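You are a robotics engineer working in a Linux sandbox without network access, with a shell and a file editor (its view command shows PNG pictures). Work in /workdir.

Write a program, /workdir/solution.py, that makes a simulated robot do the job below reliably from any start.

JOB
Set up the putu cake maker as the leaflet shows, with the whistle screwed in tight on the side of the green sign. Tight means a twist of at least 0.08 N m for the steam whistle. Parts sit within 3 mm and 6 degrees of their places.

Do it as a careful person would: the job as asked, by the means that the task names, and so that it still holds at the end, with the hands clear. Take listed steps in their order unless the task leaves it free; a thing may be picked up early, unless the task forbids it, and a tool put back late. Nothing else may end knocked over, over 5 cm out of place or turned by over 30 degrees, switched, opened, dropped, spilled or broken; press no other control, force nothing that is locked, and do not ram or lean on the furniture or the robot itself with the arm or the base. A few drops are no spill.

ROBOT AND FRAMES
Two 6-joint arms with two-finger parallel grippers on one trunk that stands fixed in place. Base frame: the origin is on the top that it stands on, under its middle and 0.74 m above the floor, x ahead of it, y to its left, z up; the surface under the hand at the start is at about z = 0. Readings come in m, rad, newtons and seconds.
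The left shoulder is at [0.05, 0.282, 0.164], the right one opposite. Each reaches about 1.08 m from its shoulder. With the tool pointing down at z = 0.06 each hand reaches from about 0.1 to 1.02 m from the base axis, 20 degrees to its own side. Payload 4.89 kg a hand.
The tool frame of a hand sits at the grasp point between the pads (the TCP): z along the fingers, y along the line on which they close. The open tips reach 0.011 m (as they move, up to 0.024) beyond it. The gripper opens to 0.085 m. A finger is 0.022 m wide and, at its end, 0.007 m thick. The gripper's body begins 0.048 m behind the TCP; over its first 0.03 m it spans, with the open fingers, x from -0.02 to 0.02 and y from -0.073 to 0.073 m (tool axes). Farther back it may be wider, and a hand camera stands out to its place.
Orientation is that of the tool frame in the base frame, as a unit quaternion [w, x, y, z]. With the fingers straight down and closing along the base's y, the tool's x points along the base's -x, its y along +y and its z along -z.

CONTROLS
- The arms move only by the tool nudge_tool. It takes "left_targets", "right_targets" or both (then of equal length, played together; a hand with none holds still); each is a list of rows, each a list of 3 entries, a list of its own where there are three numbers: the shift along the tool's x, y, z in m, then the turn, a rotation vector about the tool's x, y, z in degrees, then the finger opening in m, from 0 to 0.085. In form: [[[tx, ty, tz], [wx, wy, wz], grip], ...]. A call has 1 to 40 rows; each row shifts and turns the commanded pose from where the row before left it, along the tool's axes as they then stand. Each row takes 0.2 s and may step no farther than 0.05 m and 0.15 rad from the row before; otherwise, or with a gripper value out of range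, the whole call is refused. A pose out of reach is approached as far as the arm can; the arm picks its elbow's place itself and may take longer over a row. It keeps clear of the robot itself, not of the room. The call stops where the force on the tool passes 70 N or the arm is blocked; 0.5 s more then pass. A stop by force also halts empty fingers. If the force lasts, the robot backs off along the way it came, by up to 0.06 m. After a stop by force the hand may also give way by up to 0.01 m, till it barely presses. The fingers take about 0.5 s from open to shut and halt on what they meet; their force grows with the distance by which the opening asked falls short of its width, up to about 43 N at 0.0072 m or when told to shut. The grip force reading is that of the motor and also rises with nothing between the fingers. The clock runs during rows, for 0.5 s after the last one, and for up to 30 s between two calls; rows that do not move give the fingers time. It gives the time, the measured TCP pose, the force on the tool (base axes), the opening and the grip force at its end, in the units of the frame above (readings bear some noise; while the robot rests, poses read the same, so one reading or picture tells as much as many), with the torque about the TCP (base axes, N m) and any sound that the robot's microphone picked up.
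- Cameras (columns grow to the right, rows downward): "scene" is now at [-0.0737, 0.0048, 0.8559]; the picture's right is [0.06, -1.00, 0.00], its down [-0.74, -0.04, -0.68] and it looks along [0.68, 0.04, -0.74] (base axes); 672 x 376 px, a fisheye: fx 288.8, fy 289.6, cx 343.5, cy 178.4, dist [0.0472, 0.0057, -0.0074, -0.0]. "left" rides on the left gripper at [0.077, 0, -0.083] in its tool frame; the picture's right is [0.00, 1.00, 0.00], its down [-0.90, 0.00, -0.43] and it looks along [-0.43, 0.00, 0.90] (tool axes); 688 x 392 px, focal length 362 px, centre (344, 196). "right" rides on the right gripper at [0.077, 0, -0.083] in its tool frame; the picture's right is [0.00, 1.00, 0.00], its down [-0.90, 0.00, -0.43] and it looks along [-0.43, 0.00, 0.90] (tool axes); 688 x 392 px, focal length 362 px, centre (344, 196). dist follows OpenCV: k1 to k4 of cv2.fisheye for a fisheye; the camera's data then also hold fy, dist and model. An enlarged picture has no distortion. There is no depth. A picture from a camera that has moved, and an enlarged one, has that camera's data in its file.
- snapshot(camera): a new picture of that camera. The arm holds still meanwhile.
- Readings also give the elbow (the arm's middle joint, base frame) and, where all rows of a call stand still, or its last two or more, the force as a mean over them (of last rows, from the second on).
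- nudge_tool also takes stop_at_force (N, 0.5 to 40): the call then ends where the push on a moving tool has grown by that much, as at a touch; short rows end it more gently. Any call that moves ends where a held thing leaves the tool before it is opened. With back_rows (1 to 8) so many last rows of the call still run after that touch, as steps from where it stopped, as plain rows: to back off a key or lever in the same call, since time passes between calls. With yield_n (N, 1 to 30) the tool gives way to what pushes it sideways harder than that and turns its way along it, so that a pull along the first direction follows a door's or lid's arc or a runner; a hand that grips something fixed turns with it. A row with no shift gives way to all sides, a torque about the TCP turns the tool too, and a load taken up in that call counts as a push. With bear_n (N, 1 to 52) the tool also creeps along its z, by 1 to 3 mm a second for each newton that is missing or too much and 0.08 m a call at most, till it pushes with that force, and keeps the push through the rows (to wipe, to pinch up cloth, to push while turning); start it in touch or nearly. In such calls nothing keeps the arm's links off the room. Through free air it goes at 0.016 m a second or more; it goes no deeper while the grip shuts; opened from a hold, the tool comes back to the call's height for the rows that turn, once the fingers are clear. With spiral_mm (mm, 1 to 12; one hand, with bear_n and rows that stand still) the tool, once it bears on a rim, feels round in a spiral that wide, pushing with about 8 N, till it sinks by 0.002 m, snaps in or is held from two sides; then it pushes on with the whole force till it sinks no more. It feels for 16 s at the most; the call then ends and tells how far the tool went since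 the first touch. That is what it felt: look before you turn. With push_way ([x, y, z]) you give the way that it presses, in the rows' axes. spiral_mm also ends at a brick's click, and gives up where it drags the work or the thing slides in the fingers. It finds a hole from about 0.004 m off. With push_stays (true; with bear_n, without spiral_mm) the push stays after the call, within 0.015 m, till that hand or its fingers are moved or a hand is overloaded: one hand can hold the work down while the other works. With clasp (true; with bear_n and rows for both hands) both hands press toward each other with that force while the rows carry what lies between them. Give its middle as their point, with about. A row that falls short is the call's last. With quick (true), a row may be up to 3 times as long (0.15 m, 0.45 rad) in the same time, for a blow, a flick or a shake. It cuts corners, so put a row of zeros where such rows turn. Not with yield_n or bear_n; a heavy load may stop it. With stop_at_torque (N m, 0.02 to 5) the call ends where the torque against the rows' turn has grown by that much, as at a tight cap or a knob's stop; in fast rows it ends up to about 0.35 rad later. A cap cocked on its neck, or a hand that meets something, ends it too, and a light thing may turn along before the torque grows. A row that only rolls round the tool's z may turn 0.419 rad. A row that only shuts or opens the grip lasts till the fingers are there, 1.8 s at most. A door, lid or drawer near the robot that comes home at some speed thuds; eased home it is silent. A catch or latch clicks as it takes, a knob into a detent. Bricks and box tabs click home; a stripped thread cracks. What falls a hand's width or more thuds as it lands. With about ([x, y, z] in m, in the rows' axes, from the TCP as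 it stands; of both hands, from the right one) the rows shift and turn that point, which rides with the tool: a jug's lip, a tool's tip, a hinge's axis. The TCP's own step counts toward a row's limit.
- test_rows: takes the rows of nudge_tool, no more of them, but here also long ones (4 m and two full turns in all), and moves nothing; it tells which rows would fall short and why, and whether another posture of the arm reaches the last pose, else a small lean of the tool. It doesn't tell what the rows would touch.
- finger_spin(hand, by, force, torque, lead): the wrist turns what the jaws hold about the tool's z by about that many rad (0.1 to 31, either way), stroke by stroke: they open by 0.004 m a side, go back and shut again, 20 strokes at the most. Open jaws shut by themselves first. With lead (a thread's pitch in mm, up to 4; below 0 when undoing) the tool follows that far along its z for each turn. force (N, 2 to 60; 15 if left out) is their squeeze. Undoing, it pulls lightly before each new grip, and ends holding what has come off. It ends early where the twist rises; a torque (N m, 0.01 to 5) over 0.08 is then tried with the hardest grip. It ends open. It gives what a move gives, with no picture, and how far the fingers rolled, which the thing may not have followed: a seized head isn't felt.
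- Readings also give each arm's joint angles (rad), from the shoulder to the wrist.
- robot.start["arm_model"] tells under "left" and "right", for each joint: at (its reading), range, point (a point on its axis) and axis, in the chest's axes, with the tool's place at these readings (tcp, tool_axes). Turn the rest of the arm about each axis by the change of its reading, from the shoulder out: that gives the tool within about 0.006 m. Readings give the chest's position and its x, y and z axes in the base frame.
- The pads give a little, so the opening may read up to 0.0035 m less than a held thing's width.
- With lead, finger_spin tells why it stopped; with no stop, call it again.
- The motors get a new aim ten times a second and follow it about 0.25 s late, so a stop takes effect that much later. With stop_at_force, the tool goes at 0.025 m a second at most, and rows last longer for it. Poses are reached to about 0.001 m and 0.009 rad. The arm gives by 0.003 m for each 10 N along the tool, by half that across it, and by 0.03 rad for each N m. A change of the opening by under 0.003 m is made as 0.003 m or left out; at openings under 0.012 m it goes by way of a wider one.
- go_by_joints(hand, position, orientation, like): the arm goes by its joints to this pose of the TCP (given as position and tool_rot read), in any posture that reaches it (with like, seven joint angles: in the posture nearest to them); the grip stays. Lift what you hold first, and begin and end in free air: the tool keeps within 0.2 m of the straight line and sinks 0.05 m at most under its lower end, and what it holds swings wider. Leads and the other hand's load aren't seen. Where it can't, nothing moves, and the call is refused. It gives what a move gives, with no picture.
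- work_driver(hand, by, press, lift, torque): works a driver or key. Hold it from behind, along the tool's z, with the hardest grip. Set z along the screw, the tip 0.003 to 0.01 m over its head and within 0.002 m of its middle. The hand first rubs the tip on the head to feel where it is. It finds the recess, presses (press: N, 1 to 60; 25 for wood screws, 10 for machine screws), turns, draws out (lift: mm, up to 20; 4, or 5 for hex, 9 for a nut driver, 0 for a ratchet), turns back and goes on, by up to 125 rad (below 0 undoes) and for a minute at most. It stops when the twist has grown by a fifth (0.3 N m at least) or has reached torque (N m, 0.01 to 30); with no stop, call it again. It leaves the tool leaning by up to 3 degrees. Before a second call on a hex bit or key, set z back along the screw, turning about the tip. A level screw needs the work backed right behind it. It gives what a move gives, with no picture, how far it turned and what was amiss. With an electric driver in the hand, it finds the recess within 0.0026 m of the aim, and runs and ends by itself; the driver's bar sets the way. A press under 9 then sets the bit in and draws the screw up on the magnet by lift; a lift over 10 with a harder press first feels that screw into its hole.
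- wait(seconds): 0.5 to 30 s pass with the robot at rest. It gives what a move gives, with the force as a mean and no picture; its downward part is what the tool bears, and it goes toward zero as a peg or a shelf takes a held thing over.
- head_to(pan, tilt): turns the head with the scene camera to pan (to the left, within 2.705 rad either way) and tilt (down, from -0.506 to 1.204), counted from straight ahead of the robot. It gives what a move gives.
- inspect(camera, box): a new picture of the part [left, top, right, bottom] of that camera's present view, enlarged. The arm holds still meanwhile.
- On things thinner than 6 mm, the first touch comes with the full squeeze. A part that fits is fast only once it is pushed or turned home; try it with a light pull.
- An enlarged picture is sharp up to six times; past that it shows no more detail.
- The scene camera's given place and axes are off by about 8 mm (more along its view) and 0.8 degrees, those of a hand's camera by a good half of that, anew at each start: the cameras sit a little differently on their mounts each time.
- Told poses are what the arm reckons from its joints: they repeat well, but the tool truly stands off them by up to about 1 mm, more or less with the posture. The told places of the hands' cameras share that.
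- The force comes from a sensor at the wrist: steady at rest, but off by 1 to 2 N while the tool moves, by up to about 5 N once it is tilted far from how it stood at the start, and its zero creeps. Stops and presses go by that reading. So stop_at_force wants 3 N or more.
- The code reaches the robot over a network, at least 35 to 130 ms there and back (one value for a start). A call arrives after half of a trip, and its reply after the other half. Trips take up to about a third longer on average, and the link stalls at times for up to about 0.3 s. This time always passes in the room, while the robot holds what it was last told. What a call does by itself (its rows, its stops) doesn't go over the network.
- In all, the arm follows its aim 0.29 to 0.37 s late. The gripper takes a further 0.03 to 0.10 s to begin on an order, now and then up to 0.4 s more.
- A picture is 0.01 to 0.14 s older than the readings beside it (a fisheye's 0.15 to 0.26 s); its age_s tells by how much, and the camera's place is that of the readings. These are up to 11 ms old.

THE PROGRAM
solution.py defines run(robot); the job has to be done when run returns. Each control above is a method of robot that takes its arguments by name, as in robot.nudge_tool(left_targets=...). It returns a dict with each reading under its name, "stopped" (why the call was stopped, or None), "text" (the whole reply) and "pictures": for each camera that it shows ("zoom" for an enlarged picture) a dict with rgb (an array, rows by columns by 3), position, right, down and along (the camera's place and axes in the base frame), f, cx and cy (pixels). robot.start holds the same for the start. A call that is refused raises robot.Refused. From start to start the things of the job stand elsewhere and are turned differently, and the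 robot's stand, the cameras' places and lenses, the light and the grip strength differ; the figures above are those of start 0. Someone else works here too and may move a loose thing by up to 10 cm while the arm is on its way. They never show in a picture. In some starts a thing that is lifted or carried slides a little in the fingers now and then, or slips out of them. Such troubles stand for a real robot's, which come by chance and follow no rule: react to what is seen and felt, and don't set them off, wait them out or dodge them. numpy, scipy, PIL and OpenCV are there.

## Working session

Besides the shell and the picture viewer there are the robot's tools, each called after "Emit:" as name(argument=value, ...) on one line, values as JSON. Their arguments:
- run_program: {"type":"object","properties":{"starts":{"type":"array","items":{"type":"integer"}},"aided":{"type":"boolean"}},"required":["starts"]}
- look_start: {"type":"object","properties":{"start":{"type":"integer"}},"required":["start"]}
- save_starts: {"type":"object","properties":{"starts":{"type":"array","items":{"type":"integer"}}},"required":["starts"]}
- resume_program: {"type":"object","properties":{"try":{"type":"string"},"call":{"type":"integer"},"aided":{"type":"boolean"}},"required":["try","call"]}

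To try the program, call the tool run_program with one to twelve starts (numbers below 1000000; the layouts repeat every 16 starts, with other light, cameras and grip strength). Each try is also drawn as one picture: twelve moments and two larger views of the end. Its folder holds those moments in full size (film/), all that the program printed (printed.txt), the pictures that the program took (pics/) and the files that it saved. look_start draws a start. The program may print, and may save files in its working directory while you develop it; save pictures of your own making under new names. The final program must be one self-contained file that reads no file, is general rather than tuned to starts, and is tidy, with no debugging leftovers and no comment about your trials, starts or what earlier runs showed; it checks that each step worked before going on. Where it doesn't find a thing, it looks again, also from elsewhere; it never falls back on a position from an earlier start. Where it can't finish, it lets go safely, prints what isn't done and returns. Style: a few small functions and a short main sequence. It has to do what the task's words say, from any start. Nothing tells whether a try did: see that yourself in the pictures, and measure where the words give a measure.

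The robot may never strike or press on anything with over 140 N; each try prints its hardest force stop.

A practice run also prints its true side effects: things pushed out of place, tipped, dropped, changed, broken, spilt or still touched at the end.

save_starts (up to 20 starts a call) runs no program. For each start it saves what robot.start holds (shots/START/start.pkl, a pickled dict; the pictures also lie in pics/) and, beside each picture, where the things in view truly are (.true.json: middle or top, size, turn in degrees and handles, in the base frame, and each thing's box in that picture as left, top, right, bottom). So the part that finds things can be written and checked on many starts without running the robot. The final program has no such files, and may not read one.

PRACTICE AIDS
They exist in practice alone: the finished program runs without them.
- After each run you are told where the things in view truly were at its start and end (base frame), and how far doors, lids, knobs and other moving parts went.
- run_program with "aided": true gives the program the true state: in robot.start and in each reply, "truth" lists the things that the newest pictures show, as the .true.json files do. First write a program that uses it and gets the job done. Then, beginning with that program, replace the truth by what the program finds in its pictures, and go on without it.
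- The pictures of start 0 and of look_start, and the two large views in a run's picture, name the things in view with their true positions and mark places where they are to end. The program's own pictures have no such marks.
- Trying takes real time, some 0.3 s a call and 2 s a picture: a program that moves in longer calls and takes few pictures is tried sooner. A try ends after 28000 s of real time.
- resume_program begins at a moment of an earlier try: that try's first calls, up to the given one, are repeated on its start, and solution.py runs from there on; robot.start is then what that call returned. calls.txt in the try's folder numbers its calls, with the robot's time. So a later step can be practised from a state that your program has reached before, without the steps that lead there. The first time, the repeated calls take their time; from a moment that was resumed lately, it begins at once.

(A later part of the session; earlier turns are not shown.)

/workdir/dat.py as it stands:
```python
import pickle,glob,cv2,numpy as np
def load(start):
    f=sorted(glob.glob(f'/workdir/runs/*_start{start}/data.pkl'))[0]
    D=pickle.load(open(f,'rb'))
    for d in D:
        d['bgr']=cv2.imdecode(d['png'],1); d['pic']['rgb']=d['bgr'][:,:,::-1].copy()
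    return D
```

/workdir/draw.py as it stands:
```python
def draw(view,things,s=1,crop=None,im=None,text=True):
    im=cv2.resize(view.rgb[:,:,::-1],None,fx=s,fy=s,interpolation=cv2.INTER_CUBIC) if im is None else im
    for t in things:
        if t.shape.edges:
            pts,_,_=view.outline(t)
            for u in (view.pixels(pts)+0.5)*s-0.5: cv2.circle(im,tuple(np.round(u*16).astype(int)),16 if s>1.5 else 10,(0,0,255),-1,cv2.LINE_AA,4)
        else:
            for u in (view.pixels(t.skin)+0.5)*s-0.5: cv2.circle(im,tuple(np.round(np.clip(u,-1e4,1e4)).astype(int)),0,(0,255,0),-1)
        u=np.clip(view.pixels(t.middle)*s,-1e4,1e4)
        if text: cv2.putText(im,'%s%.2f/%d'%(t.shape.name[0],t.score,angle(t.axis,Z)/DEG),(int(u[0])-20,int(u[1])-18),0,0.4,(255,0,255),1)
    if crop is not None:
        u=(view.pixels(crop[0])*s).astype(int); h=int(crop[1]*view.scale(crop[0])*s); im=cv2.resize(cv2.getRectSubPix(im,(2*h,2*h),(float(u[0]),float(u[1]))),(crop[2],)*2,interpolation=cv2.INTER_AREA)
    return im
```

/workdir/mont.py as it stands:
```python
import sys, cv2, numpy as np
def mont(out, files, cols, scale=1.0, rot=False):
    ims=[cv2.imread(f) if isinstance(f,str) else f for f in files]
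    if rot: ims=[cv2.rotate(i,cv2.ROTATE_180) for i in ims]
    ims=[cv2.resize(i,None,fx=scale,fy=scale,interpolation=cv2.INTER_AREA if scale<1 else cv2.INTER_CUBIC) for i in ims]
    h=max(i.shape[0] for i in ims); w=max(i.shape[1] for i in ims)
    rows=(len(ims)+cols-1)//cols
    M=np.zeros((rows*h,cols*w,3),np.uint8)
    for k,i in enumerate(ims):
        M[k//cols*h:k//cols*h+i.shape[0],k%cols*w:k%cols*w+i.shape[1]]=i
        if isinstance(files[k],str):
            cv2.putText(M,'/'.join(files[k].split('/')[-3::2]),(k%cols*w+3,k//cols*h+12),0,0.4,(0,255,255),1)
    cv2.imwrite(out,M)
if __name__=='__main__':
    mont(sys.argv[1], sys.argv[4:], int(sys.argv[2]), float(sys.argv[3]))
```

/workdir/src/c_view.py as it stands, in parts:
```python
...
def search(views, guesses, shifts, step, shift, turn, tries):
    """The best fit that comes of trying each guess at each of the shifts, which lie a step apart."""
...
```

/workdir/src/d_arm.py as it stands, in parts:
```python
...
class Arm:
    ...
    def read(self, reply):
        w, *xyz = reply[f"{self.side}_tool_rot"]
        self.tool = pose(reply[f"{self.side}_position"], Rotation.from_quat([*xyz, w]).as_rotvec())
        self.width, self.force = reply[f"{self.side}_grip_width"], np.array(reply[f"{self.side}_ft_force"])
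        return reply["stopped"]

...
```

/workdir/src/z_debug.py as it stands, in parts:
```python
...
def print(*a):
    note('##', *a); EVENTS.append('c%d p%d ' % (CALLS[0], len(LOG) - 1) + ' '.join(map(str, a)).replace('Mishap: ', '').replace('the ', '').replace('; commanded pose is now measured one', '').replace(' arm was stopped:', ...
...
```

```bash
cd /workdir && cat sl2.py dev.py | head -120
```

```text
# sl2.py cols scale run:idx[n] ...   (n = no overlay)
import sys
from dev import *
ims=[]; cache={}
for a in sys.argv[3:]:
    run,i=a.split(':'); plain=i.endswith('n'); i=int(i.rstrip('n'))
    if run not in cache: cache[run]=getlog(run+'/../'+run) if False else pickle.load(open(f'runs/{run}/log.pkl','rb'))
    e=cache[run][i]; v=logview(e); v.covers=v.covers[:1]
    im=draw(v,[] if plain else [unpack(p) for p in e['fits']],1); cv2.putText(im,'%s %d %s'%(run[4:],i,e['side']),(5,22),0,.7,(0,255,255),2); ims.append(im)
mont('v/a.png',ims,int(sys.argv[1]),float(sys.argv[2]))
import glob,pickle,time
for _f in sorted(glob.glob('/workdir/src/[a-y]*.py')): exec(compile(open(_f).read(),_f,'exec'))
from dat import load
from mont import mont
exec(open('/workdir/draw.py').read())
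MOUNT0=np.eye(4); _a=unit([-0.431,0,0.902]); MOUNT0[:3,:3]=np.c_[Y,np.cross(_a,Y),_a]; MOUNT0[:3,3]=[0.077,0,-0.083]
def told(p): return pose(p['position'],turn_of(np.c_[p['right'],p['down'],p['along']]))
BA=pickle.load(open('/workdir/ba.pkl','rb')); TM=pickle.load(open('/workdir/tm.pkl','rb'))
class Fake:
    Refused=RuntimeError
    def __init__(s,start): s.start=pickle.load(open(f'/workdir/shots/{start}/start.pkl','rb'))
FAKE=Fake(0)
def dview(s,d):
    a=Arm(FAKE,d['side']); a.tool=told(d['pic'])@inverse(TM[s,d['side']]); a.width=d['w']; p=d['pic']
    covers=[Thing(Shape("fingers",a.body(a.tool)[0].shape.solids[:6]),a.tool)]+a.body(a.tool)[1:]
    return View(p['rgb'],a.tool@MOUNT0@BA[s,d['side']],p['f'],(p['cx']-.5,p['cy']-.5),covers)
def truthpose(t):
    if 'lid' in t['name']: return Thing(LID,pose(np.array(t['centre'])-[0,0,0.0045],Z*t['yaw']*DEG))
    if t['name']=='putu boiler': return Thing(BOILER,pose(np.array(t['centre'])+[0,0,0.0375],Z*t['yaw']*DEG))
    if 'board' in t['name']: return Thing(BOARD,pose(np.array(t['centre'])*[1,1,0],Z*t['yaw']*DEG))
    if 'leaflet' in t['name']: return Thing(LEAFLET,pose(np.array(t['centre'])*[1,1,0],Z*t['yaw']*DEG))
    for s in PARTS:
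        if s.name in t['name']: return Thing(s,pose(np.array(t['centre'])-s.middle))
SH={s.name:s for s in (LID,BOILER,BOARD,LEAFLET)+PARTS}
def unpack(p): return Thing(assembled([Seat(SH[n],pl,0,0,None,None) for n,pl in p[3]]) if p[0]=='maker' else SH[p[0]],p[1],p[2])
def logview(e):
    a=Arm(FAKE,e['side']); a.tool=e['tool']; a.width=e['width']; a.load=unpack(e['load']) if e['load'] else None
    o=Arm(FAKE,'left' if e['side']=='right' else 'right'); o.tool,o.width=e['other']
    whole,*rest=a.body(a.tool)
    covers=[Thing(Shape("fingers",whole.shape.solids[:6]),a.tool)]+rest+o.body(o.tool)
    return View(cv2.imdecode(e['png'],1)[:,:,::-1].copy(),e['camera'],e['f'],e['centre'],covers)
def getlog(run): return pickle.load(open(glob.glob(f'/workdir/runs/{run}*/log.pkl')[0],'rb'))
```

```bash
cd /workdir && OMP_NUM_THREADS=1 python3 sl2.py 2 1 030_start45:100 030_start45:101 030_start45:96 030_start45:134 030_start45:100n 030_start45:101n && awk '/^c(3[6-9][0-9]) /' runs/030_start45/log.txt | cut -c1-200
```

```text
c362 t727 p79 identify [ 530. -402.   -1.] -> mould [ 546.5 -403.9   18. ] tilt 89 yaw 171.5 score 0.45 err [ 0.5  0.1 -1. ] (true tilt 90)
c362 t727 p79 recheck True mould [ 546.5 -403.9   18. ] tilt 89 yaw 171.8 score 0.45 moved [ 0.1  0.2 -0. ] 0.1 deg err [ 0.5  0.1 -1. ] (true tilt 90)
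c365 t732 p79 reached right lean 61 grasp [-2.4  0.  10.8] slant 150 w 0.038
c367 t735 p79 took mould grip 36.0 -> 36.0
c370 t740 p80 recheck True maker [225.5 -59.6  88.5] tilt 0 yaw -123.6 score 0.42 moved [0.5 1.1 0.4] 0.6 deg err [ 1.5  1.4 -1. ] (true tilt 0)
c370 t740 p80 load mould [ 165.3 -148.   191.7] tilt 179 yaw 11.5 score 0.45 slid [ 0.5 -0.  -0.3] 0.8 deg err [ 0.3 -0.   0.7] (true tilt 1)
c374 t750 p80    feel went [ -0.3   0.3 -21.7] short of goal [-0.5  0.3  7.2] [-1.6 -0.7 -0.2]
c376 t754 p80 put mould  [106.   0.  16.] [-0.4  0.1 62.2]
c377 t754 p81 recheck True maker [225.  -59.9  89. ] tilt 0 yaw -123.7 score 0.49 moved [-0.5 -0.3  0.5] 0.2 deg err [ 1.   1.1 -0.5] (true tilt 0)
c377 t754 p81 identify [ 202. -140.  108.] -> mould [ 163.2 -147.9  137.8] tilt 7 yaw -0.0 score 0.29 err [-1.8  0.1  1.8] (true tilt 0)
c377 t754 p81 recheck True mould [ 166.2 -147.6  134.3] tilt 177 yaw 11.3 score 0.42 moved [ 1.2  0.3 -3.3] 2.8 deg err [ 1.2  0.4 -1.7] (true tilt 0)
c377 t754 p81 sits True [ 0.1  0.6 -1.3] 177.1 deg
c377 t754 p81 ======== review
c382 t765 p82 recheck True maker [224.2 -61.2  86. ] tilt 1 yaw -123.4 score 0.42 moved [-0.8 -1.3 -3. ] 0.9 deg err [ 0.3 -0.2 -3.5] (true tilt 0)
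c382 t765 p82 recheck True mould [281.   25.  133.9] tilt 4 yaw -123.4 score 0.60 moved [-4.  -5.1 -2.4] 4.4 deg err [-1.  -1.  -2.1] (true tilt 0)
c382 t765 p82 sits False [-1.8 -2.8  2. ] 3.5 deg
c387 t775 p83 recheck True maker [224.3 -61.1  87.9] tilt 1 yaw -123.5 score 0.35 moved [0.  0.2 1.9] 0.2 deg err [ 0.3  0.  -1.6] (true tilt 0)
c387 t775 p83 recheck True mould [249.8 -24.9 134.3] tilt 4 yaw -123.6 score 0.57 moved [ 1.9 -2.3  1.9] 3.1 deg err [ 0.8 -1.9 -1.7] (true tilt 0)
c387 t775 p83 sits True [ 1.  -1.1 -0. ] 3.0 deg
c390 t779 p84 recheck True maker [225.1 -60.7  88.6] tilt 0 yaw -124.2 score 0.41 moved [0.9 0.4 0.7] 1.1 deg err [ 1.1  0.3 -0.9] (true tilt 0)
c390 t779 p84 recheck True mould [201.5 -97.5 135. ] tilt 1 yaw -124.2 score 0.48 moved [ 1.8 -0.2 -0.5] 1.3 deg err [ 0.5 -0.5 -1. ] (true tilt 0)
c390 t779 p84 sits True [ 1.5 -0.5 -0.6] 0.5 deg
c393 t783 p85 recheck True maker [224.9 -60.2  88.3] tilt 0 yaw -124.0 score 0.47 moved [-0.2  0.5 -0.3] 0.7 deg err [ 0.9  0.7 -1.2] (true tilt 0)
c393 t783 p85 recheck True mould [ 163.2 -147.9  135. ] tilt 4 yaw -124.2 score 0.62 moved [-4.1  0.7 -0.5] 3.9 deg err [-1.8  0.1 -1. ] (true tilt 0)
c393 t783 p85 sits True [-2.3  0.5  0.3] 3.6 deg
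c393 t783 p85 ======== fill mould
c399 t792 p87 identify [267. 195.  13.] -> mould [249.2 171.1  43. ] tilt 0 yaw 0.0 score 0.08 err [-32.8 145.1 -93. ] (true tilt 0)
```

View /workdir/v/a.png

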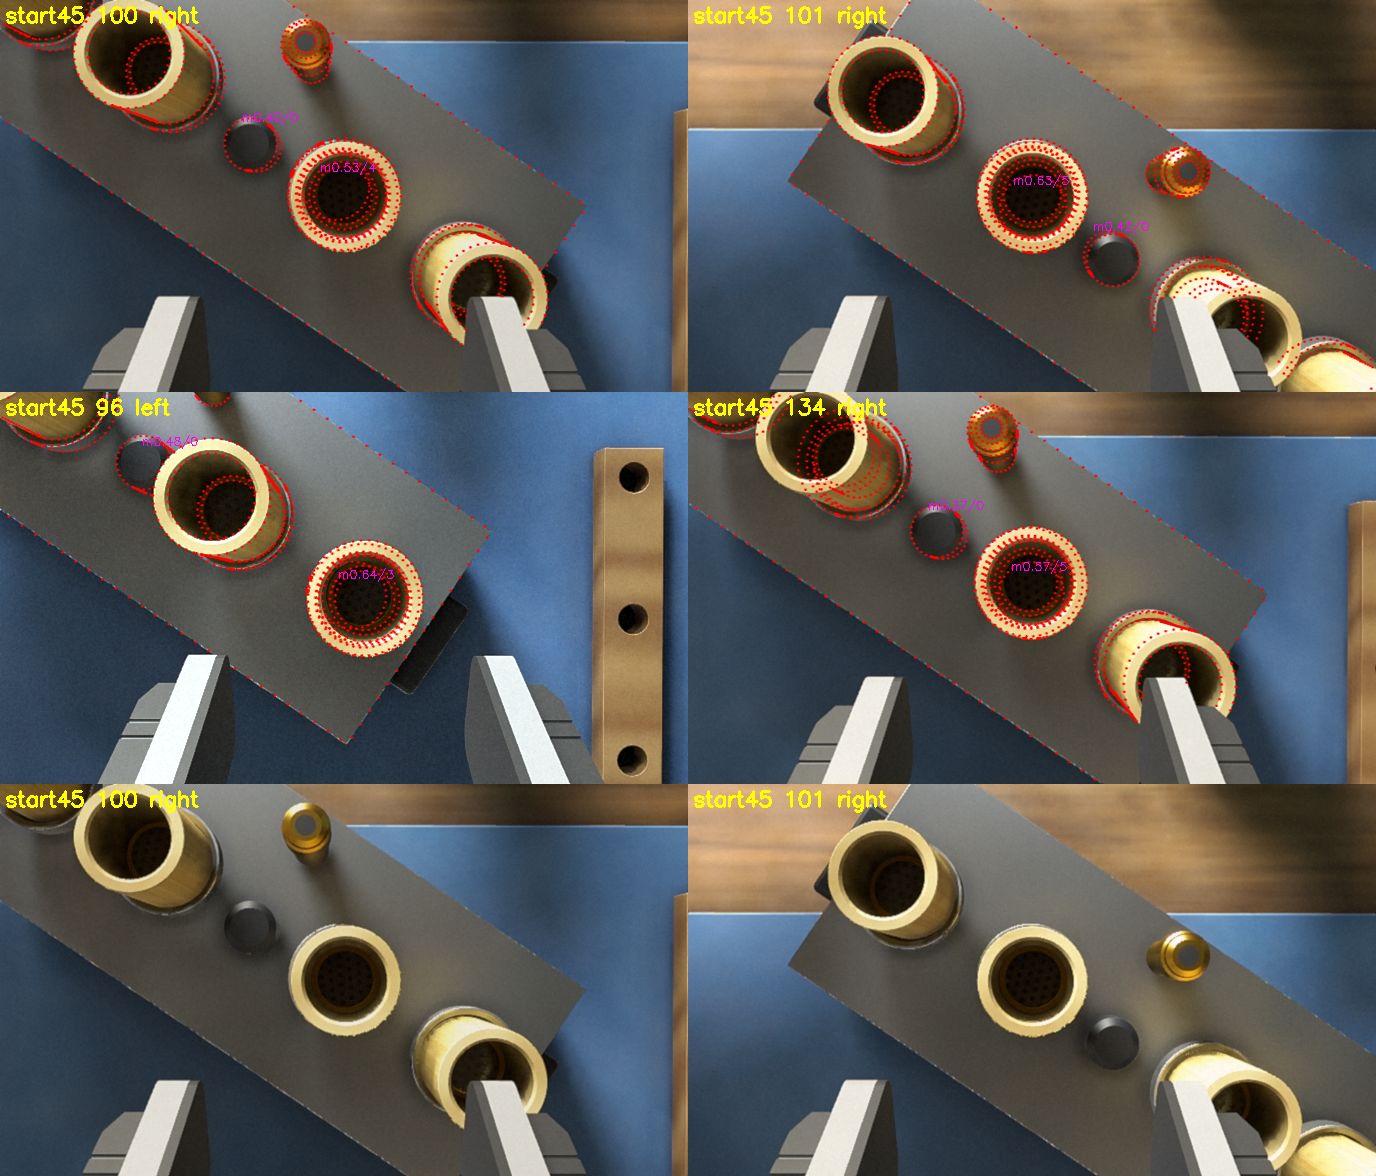

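```bash
cd /workdir && grep -B1 "wiggle went" runs/02[1-9]_*/log.txt runs/030_*/log.txt | grep -v "^--" | sed 's/runs\///; s/\/log.txt//; s/ short of goal .*since the first touch//; s/nudge_tool stopped: stopped in row 1//; s/; the commanded pose is now the measured one//' | cut -c1-170 | grep -v "it sank and bears again, or is held from two sides \[" ; echo; grep -h -A0 "feel went" runs/028_*/log.txt runs/030_*/log.txt | wc -l; grep "sits False" runs/028_*/log.txt runs/030_*/log.txt | sed 's/runs\///; s/\/log.txt//'
```

```text
021_start5:c131 t310 p36    wiggle went [  1.5  -2.4 -11.7]: [0.0011, -0.0026, -0.0001] stopped in row 1 (right hand): it sank and bears again, or is held from two sides 
022_start4:c408 t790 p142    wiggle went [ -0.3  -0.7 -11.7]: [-0.0014, -0.0007, 0.0001] stopped in row 1 (left hand): it sank and bears again, or is held from two sides 
022_start6:c152 t335 p44    wiggle went [ -1.5  -1.5 -11.6]: [-0.0019, -0.0018, 0.0001] stopped in row 1 (right hand): it sank and bears again, or is held from two sides 
023_start10:c192 t392 p51    wiggle went [  0.5  -3.7 -12.1]: [0.0008, -0.0037, 0.0005] hardest press of base, trunk or arm so far: 152 N stops so far: 1 stopped in row 1
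023_start13-c203 t420 p71    feel went [ 0.   0.4 -6.6] short of goal [-0.1 -0.7 17.2] [-0.9 -3.3 -1.6]
023_start13:c204 t439 p71    wiggle went [ -5.2   1.2 -12.8]: [-0.0052, 0.0011, -0.0005] [ 0.9 -4.8  4.3]
028_start1:c165 t392 p51    wiggle went [ -1.4   1.6 -11.5]: [-0.0015, 0.0018, -0.0001] stopped in row 1 (right hand): it sank and bears again, or is held from two sides 
028_start14-c159 t380 p43    feel went [ 0.1  0.7 -7.2] short of goal [-0.2  0.3 16. ] [ 1.5  0.5 -0.5]
028_start14:c160 t398 p43    wiggle went [ -0.6  -1.1 -11.6]: [-0.0009, -0.0012, -0.0002] [-0.6  0.5 10.5]
028_start7:c90 t178 p30    wiggle went [-7.5 -1.1 -5.5]: [-0.0073, -0.0012, -0.0051] stopped in row 1 (right hand): it sank and bears again, or is held from two sides; th
030_start45-c185 t395 p47    feel went [ 0.1  0.4 -6.5] short of goal [ 0.  -0.4 17.1] [-3.6  1.6 -0.4]
030_start45:c186 t409 p47    wiggle went [ -9.    5.  -11.8]: [-0.0089, 0.0046, 0.0] [ -6.4 -11.1   9.1]

447
028_start13:c103 t190 p38 sits False [-0.1  0.3  3.8] 0.2 deg
028_start7:c93 t181 p31 sits False [-6.6 -1.1  2.9] 0.6 deg
030_start45:c189 t413 p48 sits False [-3.3  2.6  0.5] 0.6 deg
030_start45:c206 t442 p53 sits False [-2.1  2.1 -0.2] 0.9 deg
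030_start45:c382 t765 p82 sits False [-1.8 -2.8  2. ] 3.5 deg
030_start45:c418 t832 p96 sits False [-1.7 -2.8 -0.3] 2.6 deg
030_start45:c441 t871 p100 sits False [-2.1 -1.1  4.3] 4.6 deg
030_start45:c444 t875 p101 sits False [ 3.7  0.3 -0.2] 4.8 deg
030_start47:c99 t136 p36 sits False [-3.4  2.1  3.4] 2.4 deg
```

```bash
cd /workdir && python3 - <<'E'
import glob,re,numpy as np,collections
R=collections.defaultdict(list)
for f in sorted(glob.glob('runs/028_*/log.txt')+glob.glob('runs/030_*/log.txt')):
    L=open(f).read().split('\n'); load=None
    for i,l in enumerate(L):
        m=re.search(r' load (\w+) .*score ([\d.]+).*err \[(.*?)\]',l)
        if m: load=(m[1],m[2],m[3])
        m=re.search(r'feel went \[(.*?)\] short of goal \[(.*?)\] \[(.*?)\]',l)
        if m and load:
            z=float(m[2].split()[2])-5
            R[load[0]].append(z)
            if z>3.5: print(f[5:16],load,'lack %.1f'%z,'F',m[3],'| next:',re.sub(r'short of goal.*','',L[i+1][14:] if 'nudge' not in L[i+1] else L[i+2][14:])[:60])
for k,v in R.items(): print(k,len(v),np.percentile(v,[0,10,50,90,100]).round(1))
E
```

```text
028_start1/ ('nozzle', '0.51', ' 0.6  0.3 -0.3') lack 10.9 F  0.9 -1.2 -0.9 | next:    wiggle went [ -1.4   1.6 -11.5] 
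028_start1/ ('strainer', '0.57', ' 1.1 -0.4  0.4') lack 5.2 F  0.9 -0.1  0.1 | next: put strainer  [-106.    0.   14.] [0.7 1.1 5.2]
028_start1/ ('strainer', '0.54', ' 1.4  0.2 -1.2') lack 4.8 F  0.4 -0.9 -0.3 | next: put strainer  [-44.   0.  14.] [-0.1 -0.   4.8]
028_start1/ ('strainer', '0.58', ' 1.3  0.1 -0.2') lack 6.0 F 0.2 0.  0.2 | next: put strainer  [44.  0. 14.] [0.2 1.1 6. ]
028_start1/ ('strainer', '0.55', ' 1.1  0.3 -0.8') lack 4.4 F  0.3 -0.3  0.4 | next: put strainer  [106.   0.  14.] [ 0.1 -0.2  4.4]
028_start10 ('strainer', '0.53', ' 1.7 -0.4 -1.6') lack 6.1 F -0.6  0.2  1.4 | next: put strainer  [-106.    0.   14.] [ 0.8 -0.1  6.1]
028_start10 ('strainer', '0.54', ' 1.  -0.3 -0.5') lack 5.4 F -0.2 -0.3  1.2 | next: put strainer  [-44.   0.  14.] [-0.1  0.2  5.4]
028_start10 ('strainer', '0.50', ' 1.5 -0.6 -0.5') lack 5.2 F  0.6 -0.1  1.2 | next: put strainer  [44.  0. 14.] [0.1 0.6 5.2]
028_start10 ('strainer', '0.51', ' 0.7 -0.4 -0.8') lack 5.6 F  0.4 -0.2  1.2 | next: put strainer  [106.   0.  14.] [0.8 0.3 5.6]
028_start12 ('whistle', '0.46', '-0.   0.1  0.8') lack 4.4 F -0.5  0.2  0.6 | next: put whistle  [  0. -40.  -9.] [-0.6 -0.1  4.4]
028_start12 ('nozzle', '0.51', ' 1.7  0.3 -1.2') lack 11.3 F -1.5 -0.4 -0.4 | next:    wiggle went [ -6.    2.3 -11.5] 
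028_start12 ('strainer', '0.51', ' 1.1  0.7 -1. ') lack 6.3 F -0.5 -0.7  1.7 | next: put strainer  [-44.   0.  14.] [ 0.1 -0.6  6.3]
028_start12 ('strainer', '0.46', ' 1.1  0.1 -0.9') lack 5.4 F -0.1 -0.1  1.9 | next: put strainer  [44.  0. 14.] [-0.1  0.1  5.4]
028_start12 ('strainer', '0.61', ' 0.8 -0.4 -0.2') lack 4.9 F 0.5 0.3 1.5 | next: put strainer  [106.   0.  14.] [0.3 0.5 4.9]
028_start13 ('whistle', '0.34', ' 1.8 -0.5 -5.5') lack 3.9 F -0.6 -0.5  1.  | next: put whistle  [  0. -40.  -9.] [-0.5 -0.   3.9]
028_start14 ('whistle', '0.56', '0.4 0.3 0.2') lack 3.7 F -0.7  0.3  1.1 | next: put whistle  [  0. -40.  -9.] [-0.1 -0.2  3.7]
028_start14 ('nozzle', '0.62', '-0.5 -1.3  0.4') lack 11.0 F  1.5  0.5 -0.5 | next:    wiggle went [ -0.6  -1.1 -11.6] 
028_start14 ('strainer', '0.57', ' 1.  -0.1 -1.3') lack 4.7 F  1.8 -0.6  1.9 | next: put strainer  [-106.    0.   14.] [0.1 0.9 4.7]
028_start14 ('strainer', '0.53', '-0.7 -0.8 -2.3') lack 26.9 F -0.2  0.6  1.3 | next: put raised the strainer doesn't go in
028_start14 ('strainer', '0.50', '-1.7 -1.3 -1.4') lack 14.0 F -0.5 -0.1  1.2 | next: put raised the strainer doesn't go in
028_start14 ('strainer', '0.50', '-0.3 -1.4 -1.5') lack 22.1 F -0.1  0.4  2.  | next: put raised the strainer doesn't go in
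028_start14 ('strainer', '0.57', ' 1.2 -0.7 -2.4') lack 4.1 F -0.8  0.3  2.1 | next: put strainer  [44.  0. 14.] [-0.3  0.3  4.1]
028_start2/ ('whistle', '0.43', '0.  0.5 1. ') lack 3.8 F -0.9  0.4  0.2 | next: ut whistle  [  0. -40.  -9.] [0.3 0.6 3.8]
028_start2/ ('strainer', '0.48', ' 1.6 -0.1 -0.4') lack 4.2 F -0.2  0.4  0.6 | next: put strainer  [-106.    0.   14.] [-0.4  0.2  4.2]
028_start2/ ('strainer', '0.55', '1.5 0.5 0. ') lack 6.6 F -0.3  0.5  0.6 | next: put strainer  [-44.   0.  14.] [0.9 0.2 6.6]
028_start2/ ('strainer', '0.53', ' 0.8 -0.7 -0.8') lack 4.9 F 0.3 0.  0.2 | next: put strainer  [44.  0. 14.] [ 0.6 -0.3  4.9]
028_start2/ ('strainer', '0.51', ' 0.2  0.  -0.2') lack 4.9 F -0.3 -0.4  1.4 | next: put strainer  [106.   0.  14.] [ 0.  -0.3  4.9]
028_start4/ ('lid', '0.54', ' 0.5 -0.1  0.1') lack 4.5 F -0.4  0.  -3.2 | next:   wiggle went [ 1.4 -2.3 -3.1] 
028_start4/ ('whistle', '0.53', '0.5 0.2 1.5') lack 4.1 F  0.  -0.9  0.5 | next: put whistle  [  0. -40.  -9.] [-0.5  0.6  4.1]
028_start4/ ('strainer', '0.56', '1.3 0.1 0.2') lack 6.7 F -0.3 -0.3  1.  | next: put strainer  [-106.    0.   14.] [-0.4  0.7  6.7]
028_start4/ ('strainer', '0.55', ' 1.9  0.  -0.3') lack 4.9 F -0.3 -0.2  0.6 | next: put strainer  [-44.   0.  14.] [-0.2  0.8  4.9]
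028_start4/ ('strainer', '0.54', ' 0.3 -0.3 -1.2') lack 4.9 F -0.6  0.2  1.  | next: put strainer  [44.  0. 14.] [0.  0.  4.9]
028_start4/ ('strainer', '0.58', ' 1.1 -0.6 -0.7') lack 4.5 F -0.6  0.1  1.2 | next: put strainer  [106.   0.  14.] [ 0.5 -0.7  4.5]
028_start7/ ('whistle', '0.34', ' 0.5 -0.9  1.5') lack 9.4 F -0.8  0.5  1.4 | next:   wiggle went [-7.5 -1.1 -5.5] 
028_start7/ ('strainer', '0.56', ' 0.2  0.1 -0. ') lack 4.7 F 0.5 0.8 1.3 | next: put strainer  [-106.    0.   14.] [-0.1 -0.7  4.7]
028_start7/ ('strainer', '0.55', ' 0.2 -0.3 -0.2') lack 5.1 F 0.8 1.4 1.1 | next: put strainer  [-44.   0.  14.] [-0.4 -0.2  5.1]
028_start7/ ('strainer', '0.54', ' 0.5 -0.7 -0.8') lack 6.1 F 1.2 1.2 1.2 | next: put strainer  [44.  0. 14.] [0.1 0.2 6.1]
028_start7/ ('strainer', '0.57', ' 1.4  0.4 -0.9') lack 5.9 F -0.4  0.4  1.7 | next: put strainer  [106.   0.  14.] [0.7 0.2 5.9]
030_start35 ('strainer', '0.61', ' 1.9  0.2 -0.6') lack 5.0 F  0.7 -1.   1.3 | next: put strainer  [-106.    0.   14.] [ 0.2 -0.4  5. ]
030_start35 ('strainer', '0.58', ' 1.4  0.4 -1.1') lack 5.7 F  1.1 -1.3  1.3 | next: put strainer  [-44.   0.  14.] [ 0.6 -0.6  5.7]
030_start35 ('strainer', '0.59', ' 1.3  0.5 -0.7') lack 5.1 F  0.3 -1.   1.2 | next: put strainer  [44.  0. 14.] [ 0.1 -0.1  5.1]
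030_start35 ('strainer', '0.61', ' 1.4 -0.2 -0.6') lack 5.5 F  0.2 -0.2  1.8 | next: put strainer  [106.   0.  14.] [0.8 0.5 5.5]
030_start37 ('strainer', '0.49', ' 0.6 -0.4  0.7') lack 6.6 F 0.  0.3 0.4 | next: put strainer  [-106.    0.   14.] [ 0.2 -0.7  6.6]
030_start37 ('strainer', '0.52', ' 0.7  0.4 -0.3') lack 5.8 F 0.5 0.4 0.7 | next: put strainer  [-44.   0.  14.] [-0.2 -0.2  5.8]
030_start37 ('strainer', '0.57', ' 0.2  0.2 -0.9') lack 5.9 F -0.3 -1.2  0.1 | next: put strainer  [44.  0. 14.] [ 0.  -0.8  5.9]
030_start37 ('strainer', '0.44', ' 0.9 -0.6 -0.6') lack 6.9 F 0.5 0.4 1.1 | next: put strainer  [106.   0.  14.] [-0.2  0.1  6.9]
030_start38 ('strainer', '0.56', ' 0.7 -0.3 -1.1') lack 5.3 F  0.3 -0.1  0.9 | next: put strainer  [-106.    0.   14.] [-0.6 -0.3  5.3]
030_start38 ('strainer', '0.56', ' 0.3  0.3 -1. ') lack 6.6 F -0.3  0.4  1.3 | next: put strainer  [-44.   0.  14.] [-0.2  0.1  6.6]
030_start38 ('strainer', '0.53', ' 0.3  0.4 -1.5') lack 5.0 F  0.2 -0.2  1.  | next: put strainer  [44.  0. 14.] [0.7 0.3 5. ]
030_start38 ('strainer', '0.55', ' 0.9  0.1 -0.5') lack 4.3 F  0.3 -0.4  1.6 | next: put strainer  [106.   0.  14.] [-0.1 -0.4  4.3]
030_start40 ('whistle', '0.44', '1.1 0.3 0.9') lack 4.3 F 0.4 0.1 0.2 | next: put whistle  [  0. -40.  -9.] [0.4 0.  4.3]
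030_start40 ('strainer', '0.51', ' 1.4 -0.2 -1.1') lack 4.9 F 0.2 0.3 0.3 | next: put strainer  [-106.    0.   14.] [ 0.4 -0.2  4.9]
030_start40 ('strainer', '0.52', ' 1.4 -0.2 -0.5') lack 5.5 F -0.1 -0.5  1.3 | next: put strainer  [-44.   0.  14.] [ 0.  -0.1  5.5]
030_start40 ('strainer', '0.52', ' 1.4 -0.3 -1.3') lack 5.4 F -0.2  0.1  0.2 | next: put strainer  [44.  0. 14.] [ 0.8 -0.5  5.4]
030_start40 ('strainer', '0.52', ' 1.6 -0.4 -0.1') lack 4.4 F  0.3 -0.1  0.5 | next: put strainer  [106.   0.  14.] [-0.3  0.4  4.4]
030_start41 ('whistle', '0.51', '-0.5 -0.1  1.2') lack 4.9 F  0.1 -0.2  1.3 | next: put whistle  [  0. -40.  -9.] [-0.1  0.1  4.9]
030_start41 ('strainer', '0.52', ' 1.3 -0.4 -1.3') lack 5.4 F -0.5 -0.2  2.  | next: put strainer  [-106.    0.   14.] [0.2 0.2 5.4]
030_start41 ('strainer', '0.59', ' 0.6 -0.5 -1. ') lack 5.1 F 0.  0.1 1.6 | next: put strainer  [-44.   0.  14.] [-0.1 -0.9  5.1]
030_start41 ('strainer', '0.53', ' 0.1 -0.1 -1.1') lack 4.3 F -0.2 -0.4  1.4 | next: put strainer  [44.  0. 14.] [-0.   0.3  4.3]
030_start41 ('strainer', '0.49', '1.2 0.  0. ') lack 4.9 F 0.2 1.2 1.4 | next: put strainer  [106.   0.  14.] [0.  0.6 4.9]
030_start45 ('whistle', '0.48', ' 0.5 -0.2  0.4') lack 4.1 F -1.   0.8 -1.1 | next: put whistle  [  0. -40.  -9.] [-0.  -0.1  4.2]
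030_start45 ('nozzle', '0.44', ' 0.5 -0.8  0.1') lack 12.1 F -3.6  1.6 -0.4 | next:    wiggle went [ -9.    5.  -11.8] 
030_start45 ('strainer', '0.51', ' 1.   0.1 -1.2') lack 4.7 F -0.3  1.1  0.1 | next: put strainer  [-106.    0.   14.] [-0.   0.1  4.7]
030_start45 ('strainer', '0.51', ' 1.4  0.1 -0.6') lack 4.6 F -0.4  1.2 -0.2 | next: put strainer  [-44.   0.  14.] [ 0.  -0.5  4.6]
030_start45 ('strainer', '0.54', ' 0.6 -0.2 -1. ') lack 7.5 F -2.4  1.8  1.4 | next: put strainer  [44.  0. 14.] [-0.   0.2  7.5]
030_start45 ('strainer', '0.46', ' 0.4 -1.3 -1.8') lack 4.5 F -0.3  1.4  0.1 | next: put strainer  [106.   0.  14.] [ 1.  -0.7  4.5]
030_start47 ('lid', '0.53', '-0.3  0.7 -0.4') lack 12.1 F  0.6  0.1 -1.3 | next:   wiggle went [-4.2  3.  -8.8] 
030_start47 ('whistle', '0.52', ' 0.9 -0.2 -0.1') lack 3.9 F -0.8  0.4  1.2 | next: put whistle  [  0. -40.  -9.] [-0.1  0.1  3.9]
030_start47 ('nozzle', '0.54', '-0.6 -0.6 -0.2') lack 11.5 F  0.5  0.6 -0.5 | next:    wiggle went [ -3.5   2.7 -11.2] 
030_start47 ('strainer', '0.50', ' 2.1 -0.7 -1.5') lack 4.4 F -0.7  0.8  1.6 | next: put strainer  [-44.   0.  14.] [-0.4 -0.1  4.4]
030_start47 ('strainer', '0.49', ' 0.6 -0.9 -1.3') lack 4.2 F 0.  0.  1.6 | next: put strainer  [44.  0. 14.] [-0.4 -0.3  4.2]
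030_start48 ('whistle', '0.48', ' 0.1  0.1 -0. ') lack 4.0 F -0.2  0.7 -0.6 | next: put whistle  [  0. -40.  -9.] [-0.  -0.1  4. ]
030_start48 ('strainer', '0.60', ' 0.9  0.2 -1.6') lack 5.0 F  0.2 -0.9  0.2 | next: put strainer  [-106.    0.   14.] [-0.5  0.   5. ]
030_start48 ('strainer', '0.53', ' 1.3  1.1 -0.7') lack 5.7 F -0.2 -1.1  0.3 | next: put strainer  [-44.   0.  14.] [-0.3 -0.2  5.7]
030_start48 ('strainer', '0.59', ' 1.1  0.6 -1.1') lack 5.0 F -0.5 -1.4  0.9 | next: put strainer  [44.  0. 14.] [ 0.6 -0.4  5. ]
030_start48 ('strainer', '0.42', ' 3.2 -3.1 -4.5') lack 3.9 F -0.2 -0.9  0.6 | next: put strainer  [106.   0.  14.] [ 0.2 -0.5  4. ]
lid 16 [ 0.1  0.2  1.   3.2 12.1]
whistle 16 [-0.5  3.   3.9  4.6  9.4]
nozzle 62 [-0.9 -0.5 -0.   0.7 12.1]
strainer 69 [-1.4  1.3  5.   6.6 26.9]
mould 61 [-3.2 -1.9 -0.6  0.5  2.2]
```

```bash
cd /workdir && cat t26.py; OMP_NUM_THREADS=1 python3 sl2.py 2 1 030_start47:23 030_start47:24 030_start47:32 030_start47:33 030_start47:35 030_start47:36
```

```text
from dev import *
M=pickle.load(open('meas.pkl','rb')); rng=np.random.default_rng(1)
res={k:[] for k in 'ABC'}
for run,es,p,u in M:
    views=[logview(e) for e in es]
    true=refine(views,unpack(p),1.5*MM,3*MM,0.02)
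    for _ in range(3):
        T=shifted(true.pose@pose(turn=rng.normal(0,[.5,.7,1.2])*DEG),rng.normal(0,[3,3,1.5])*MM); b=Thing(BOILER,T)
        t0=time.time()
        A=best(refine(views, Thing(BOILER, shifted(T, z * MM * Z)), 3 * MM, 5 * MM, 0.03) for z in (-3, 0, 3))
        B=search(views,[Thing(BOILER,T@pose(turn=a*DEG*Z)) for a in (0,-1.5,1.5,-3,3)],around(15*MM,1.5*MM),1.5*MM,5*MM,0.03,5)
        C=search(views,[Thing(BOILER,T@pose(turn=a*DEG*Z)) for a in (0,-2,2)],around(15*MM,2.5*MM),2.5*MM,5*MM,0.03,5)
        for k,f in zip('ABC',(A,B,C)): res[k].append((f.score,*((f.middle-u['centre'])*1e3),(heading(f.pose[:3,0])/DEG-u['yaw']+90)%180-90,angle(f.axis,Z)/DEG-u['tilt']))
for k,r in res.items():
    r=np.array(r); e=norm(r[:,1:3]-r[:,1:3].mean(0),axis=1); print(k,'score min %.2f med %.2f'%(r[:,0].min(),np.median(r[:,0])),'mean',r[:,1:].mean(0).round(2),'std',r[:,1:].std(0).round(2),'bad',(e>2).sum(),'of',len(r),[(M[i//3][0],r[i].round(1).tolist()) for i in np.argsort(-e)[:2]])
```

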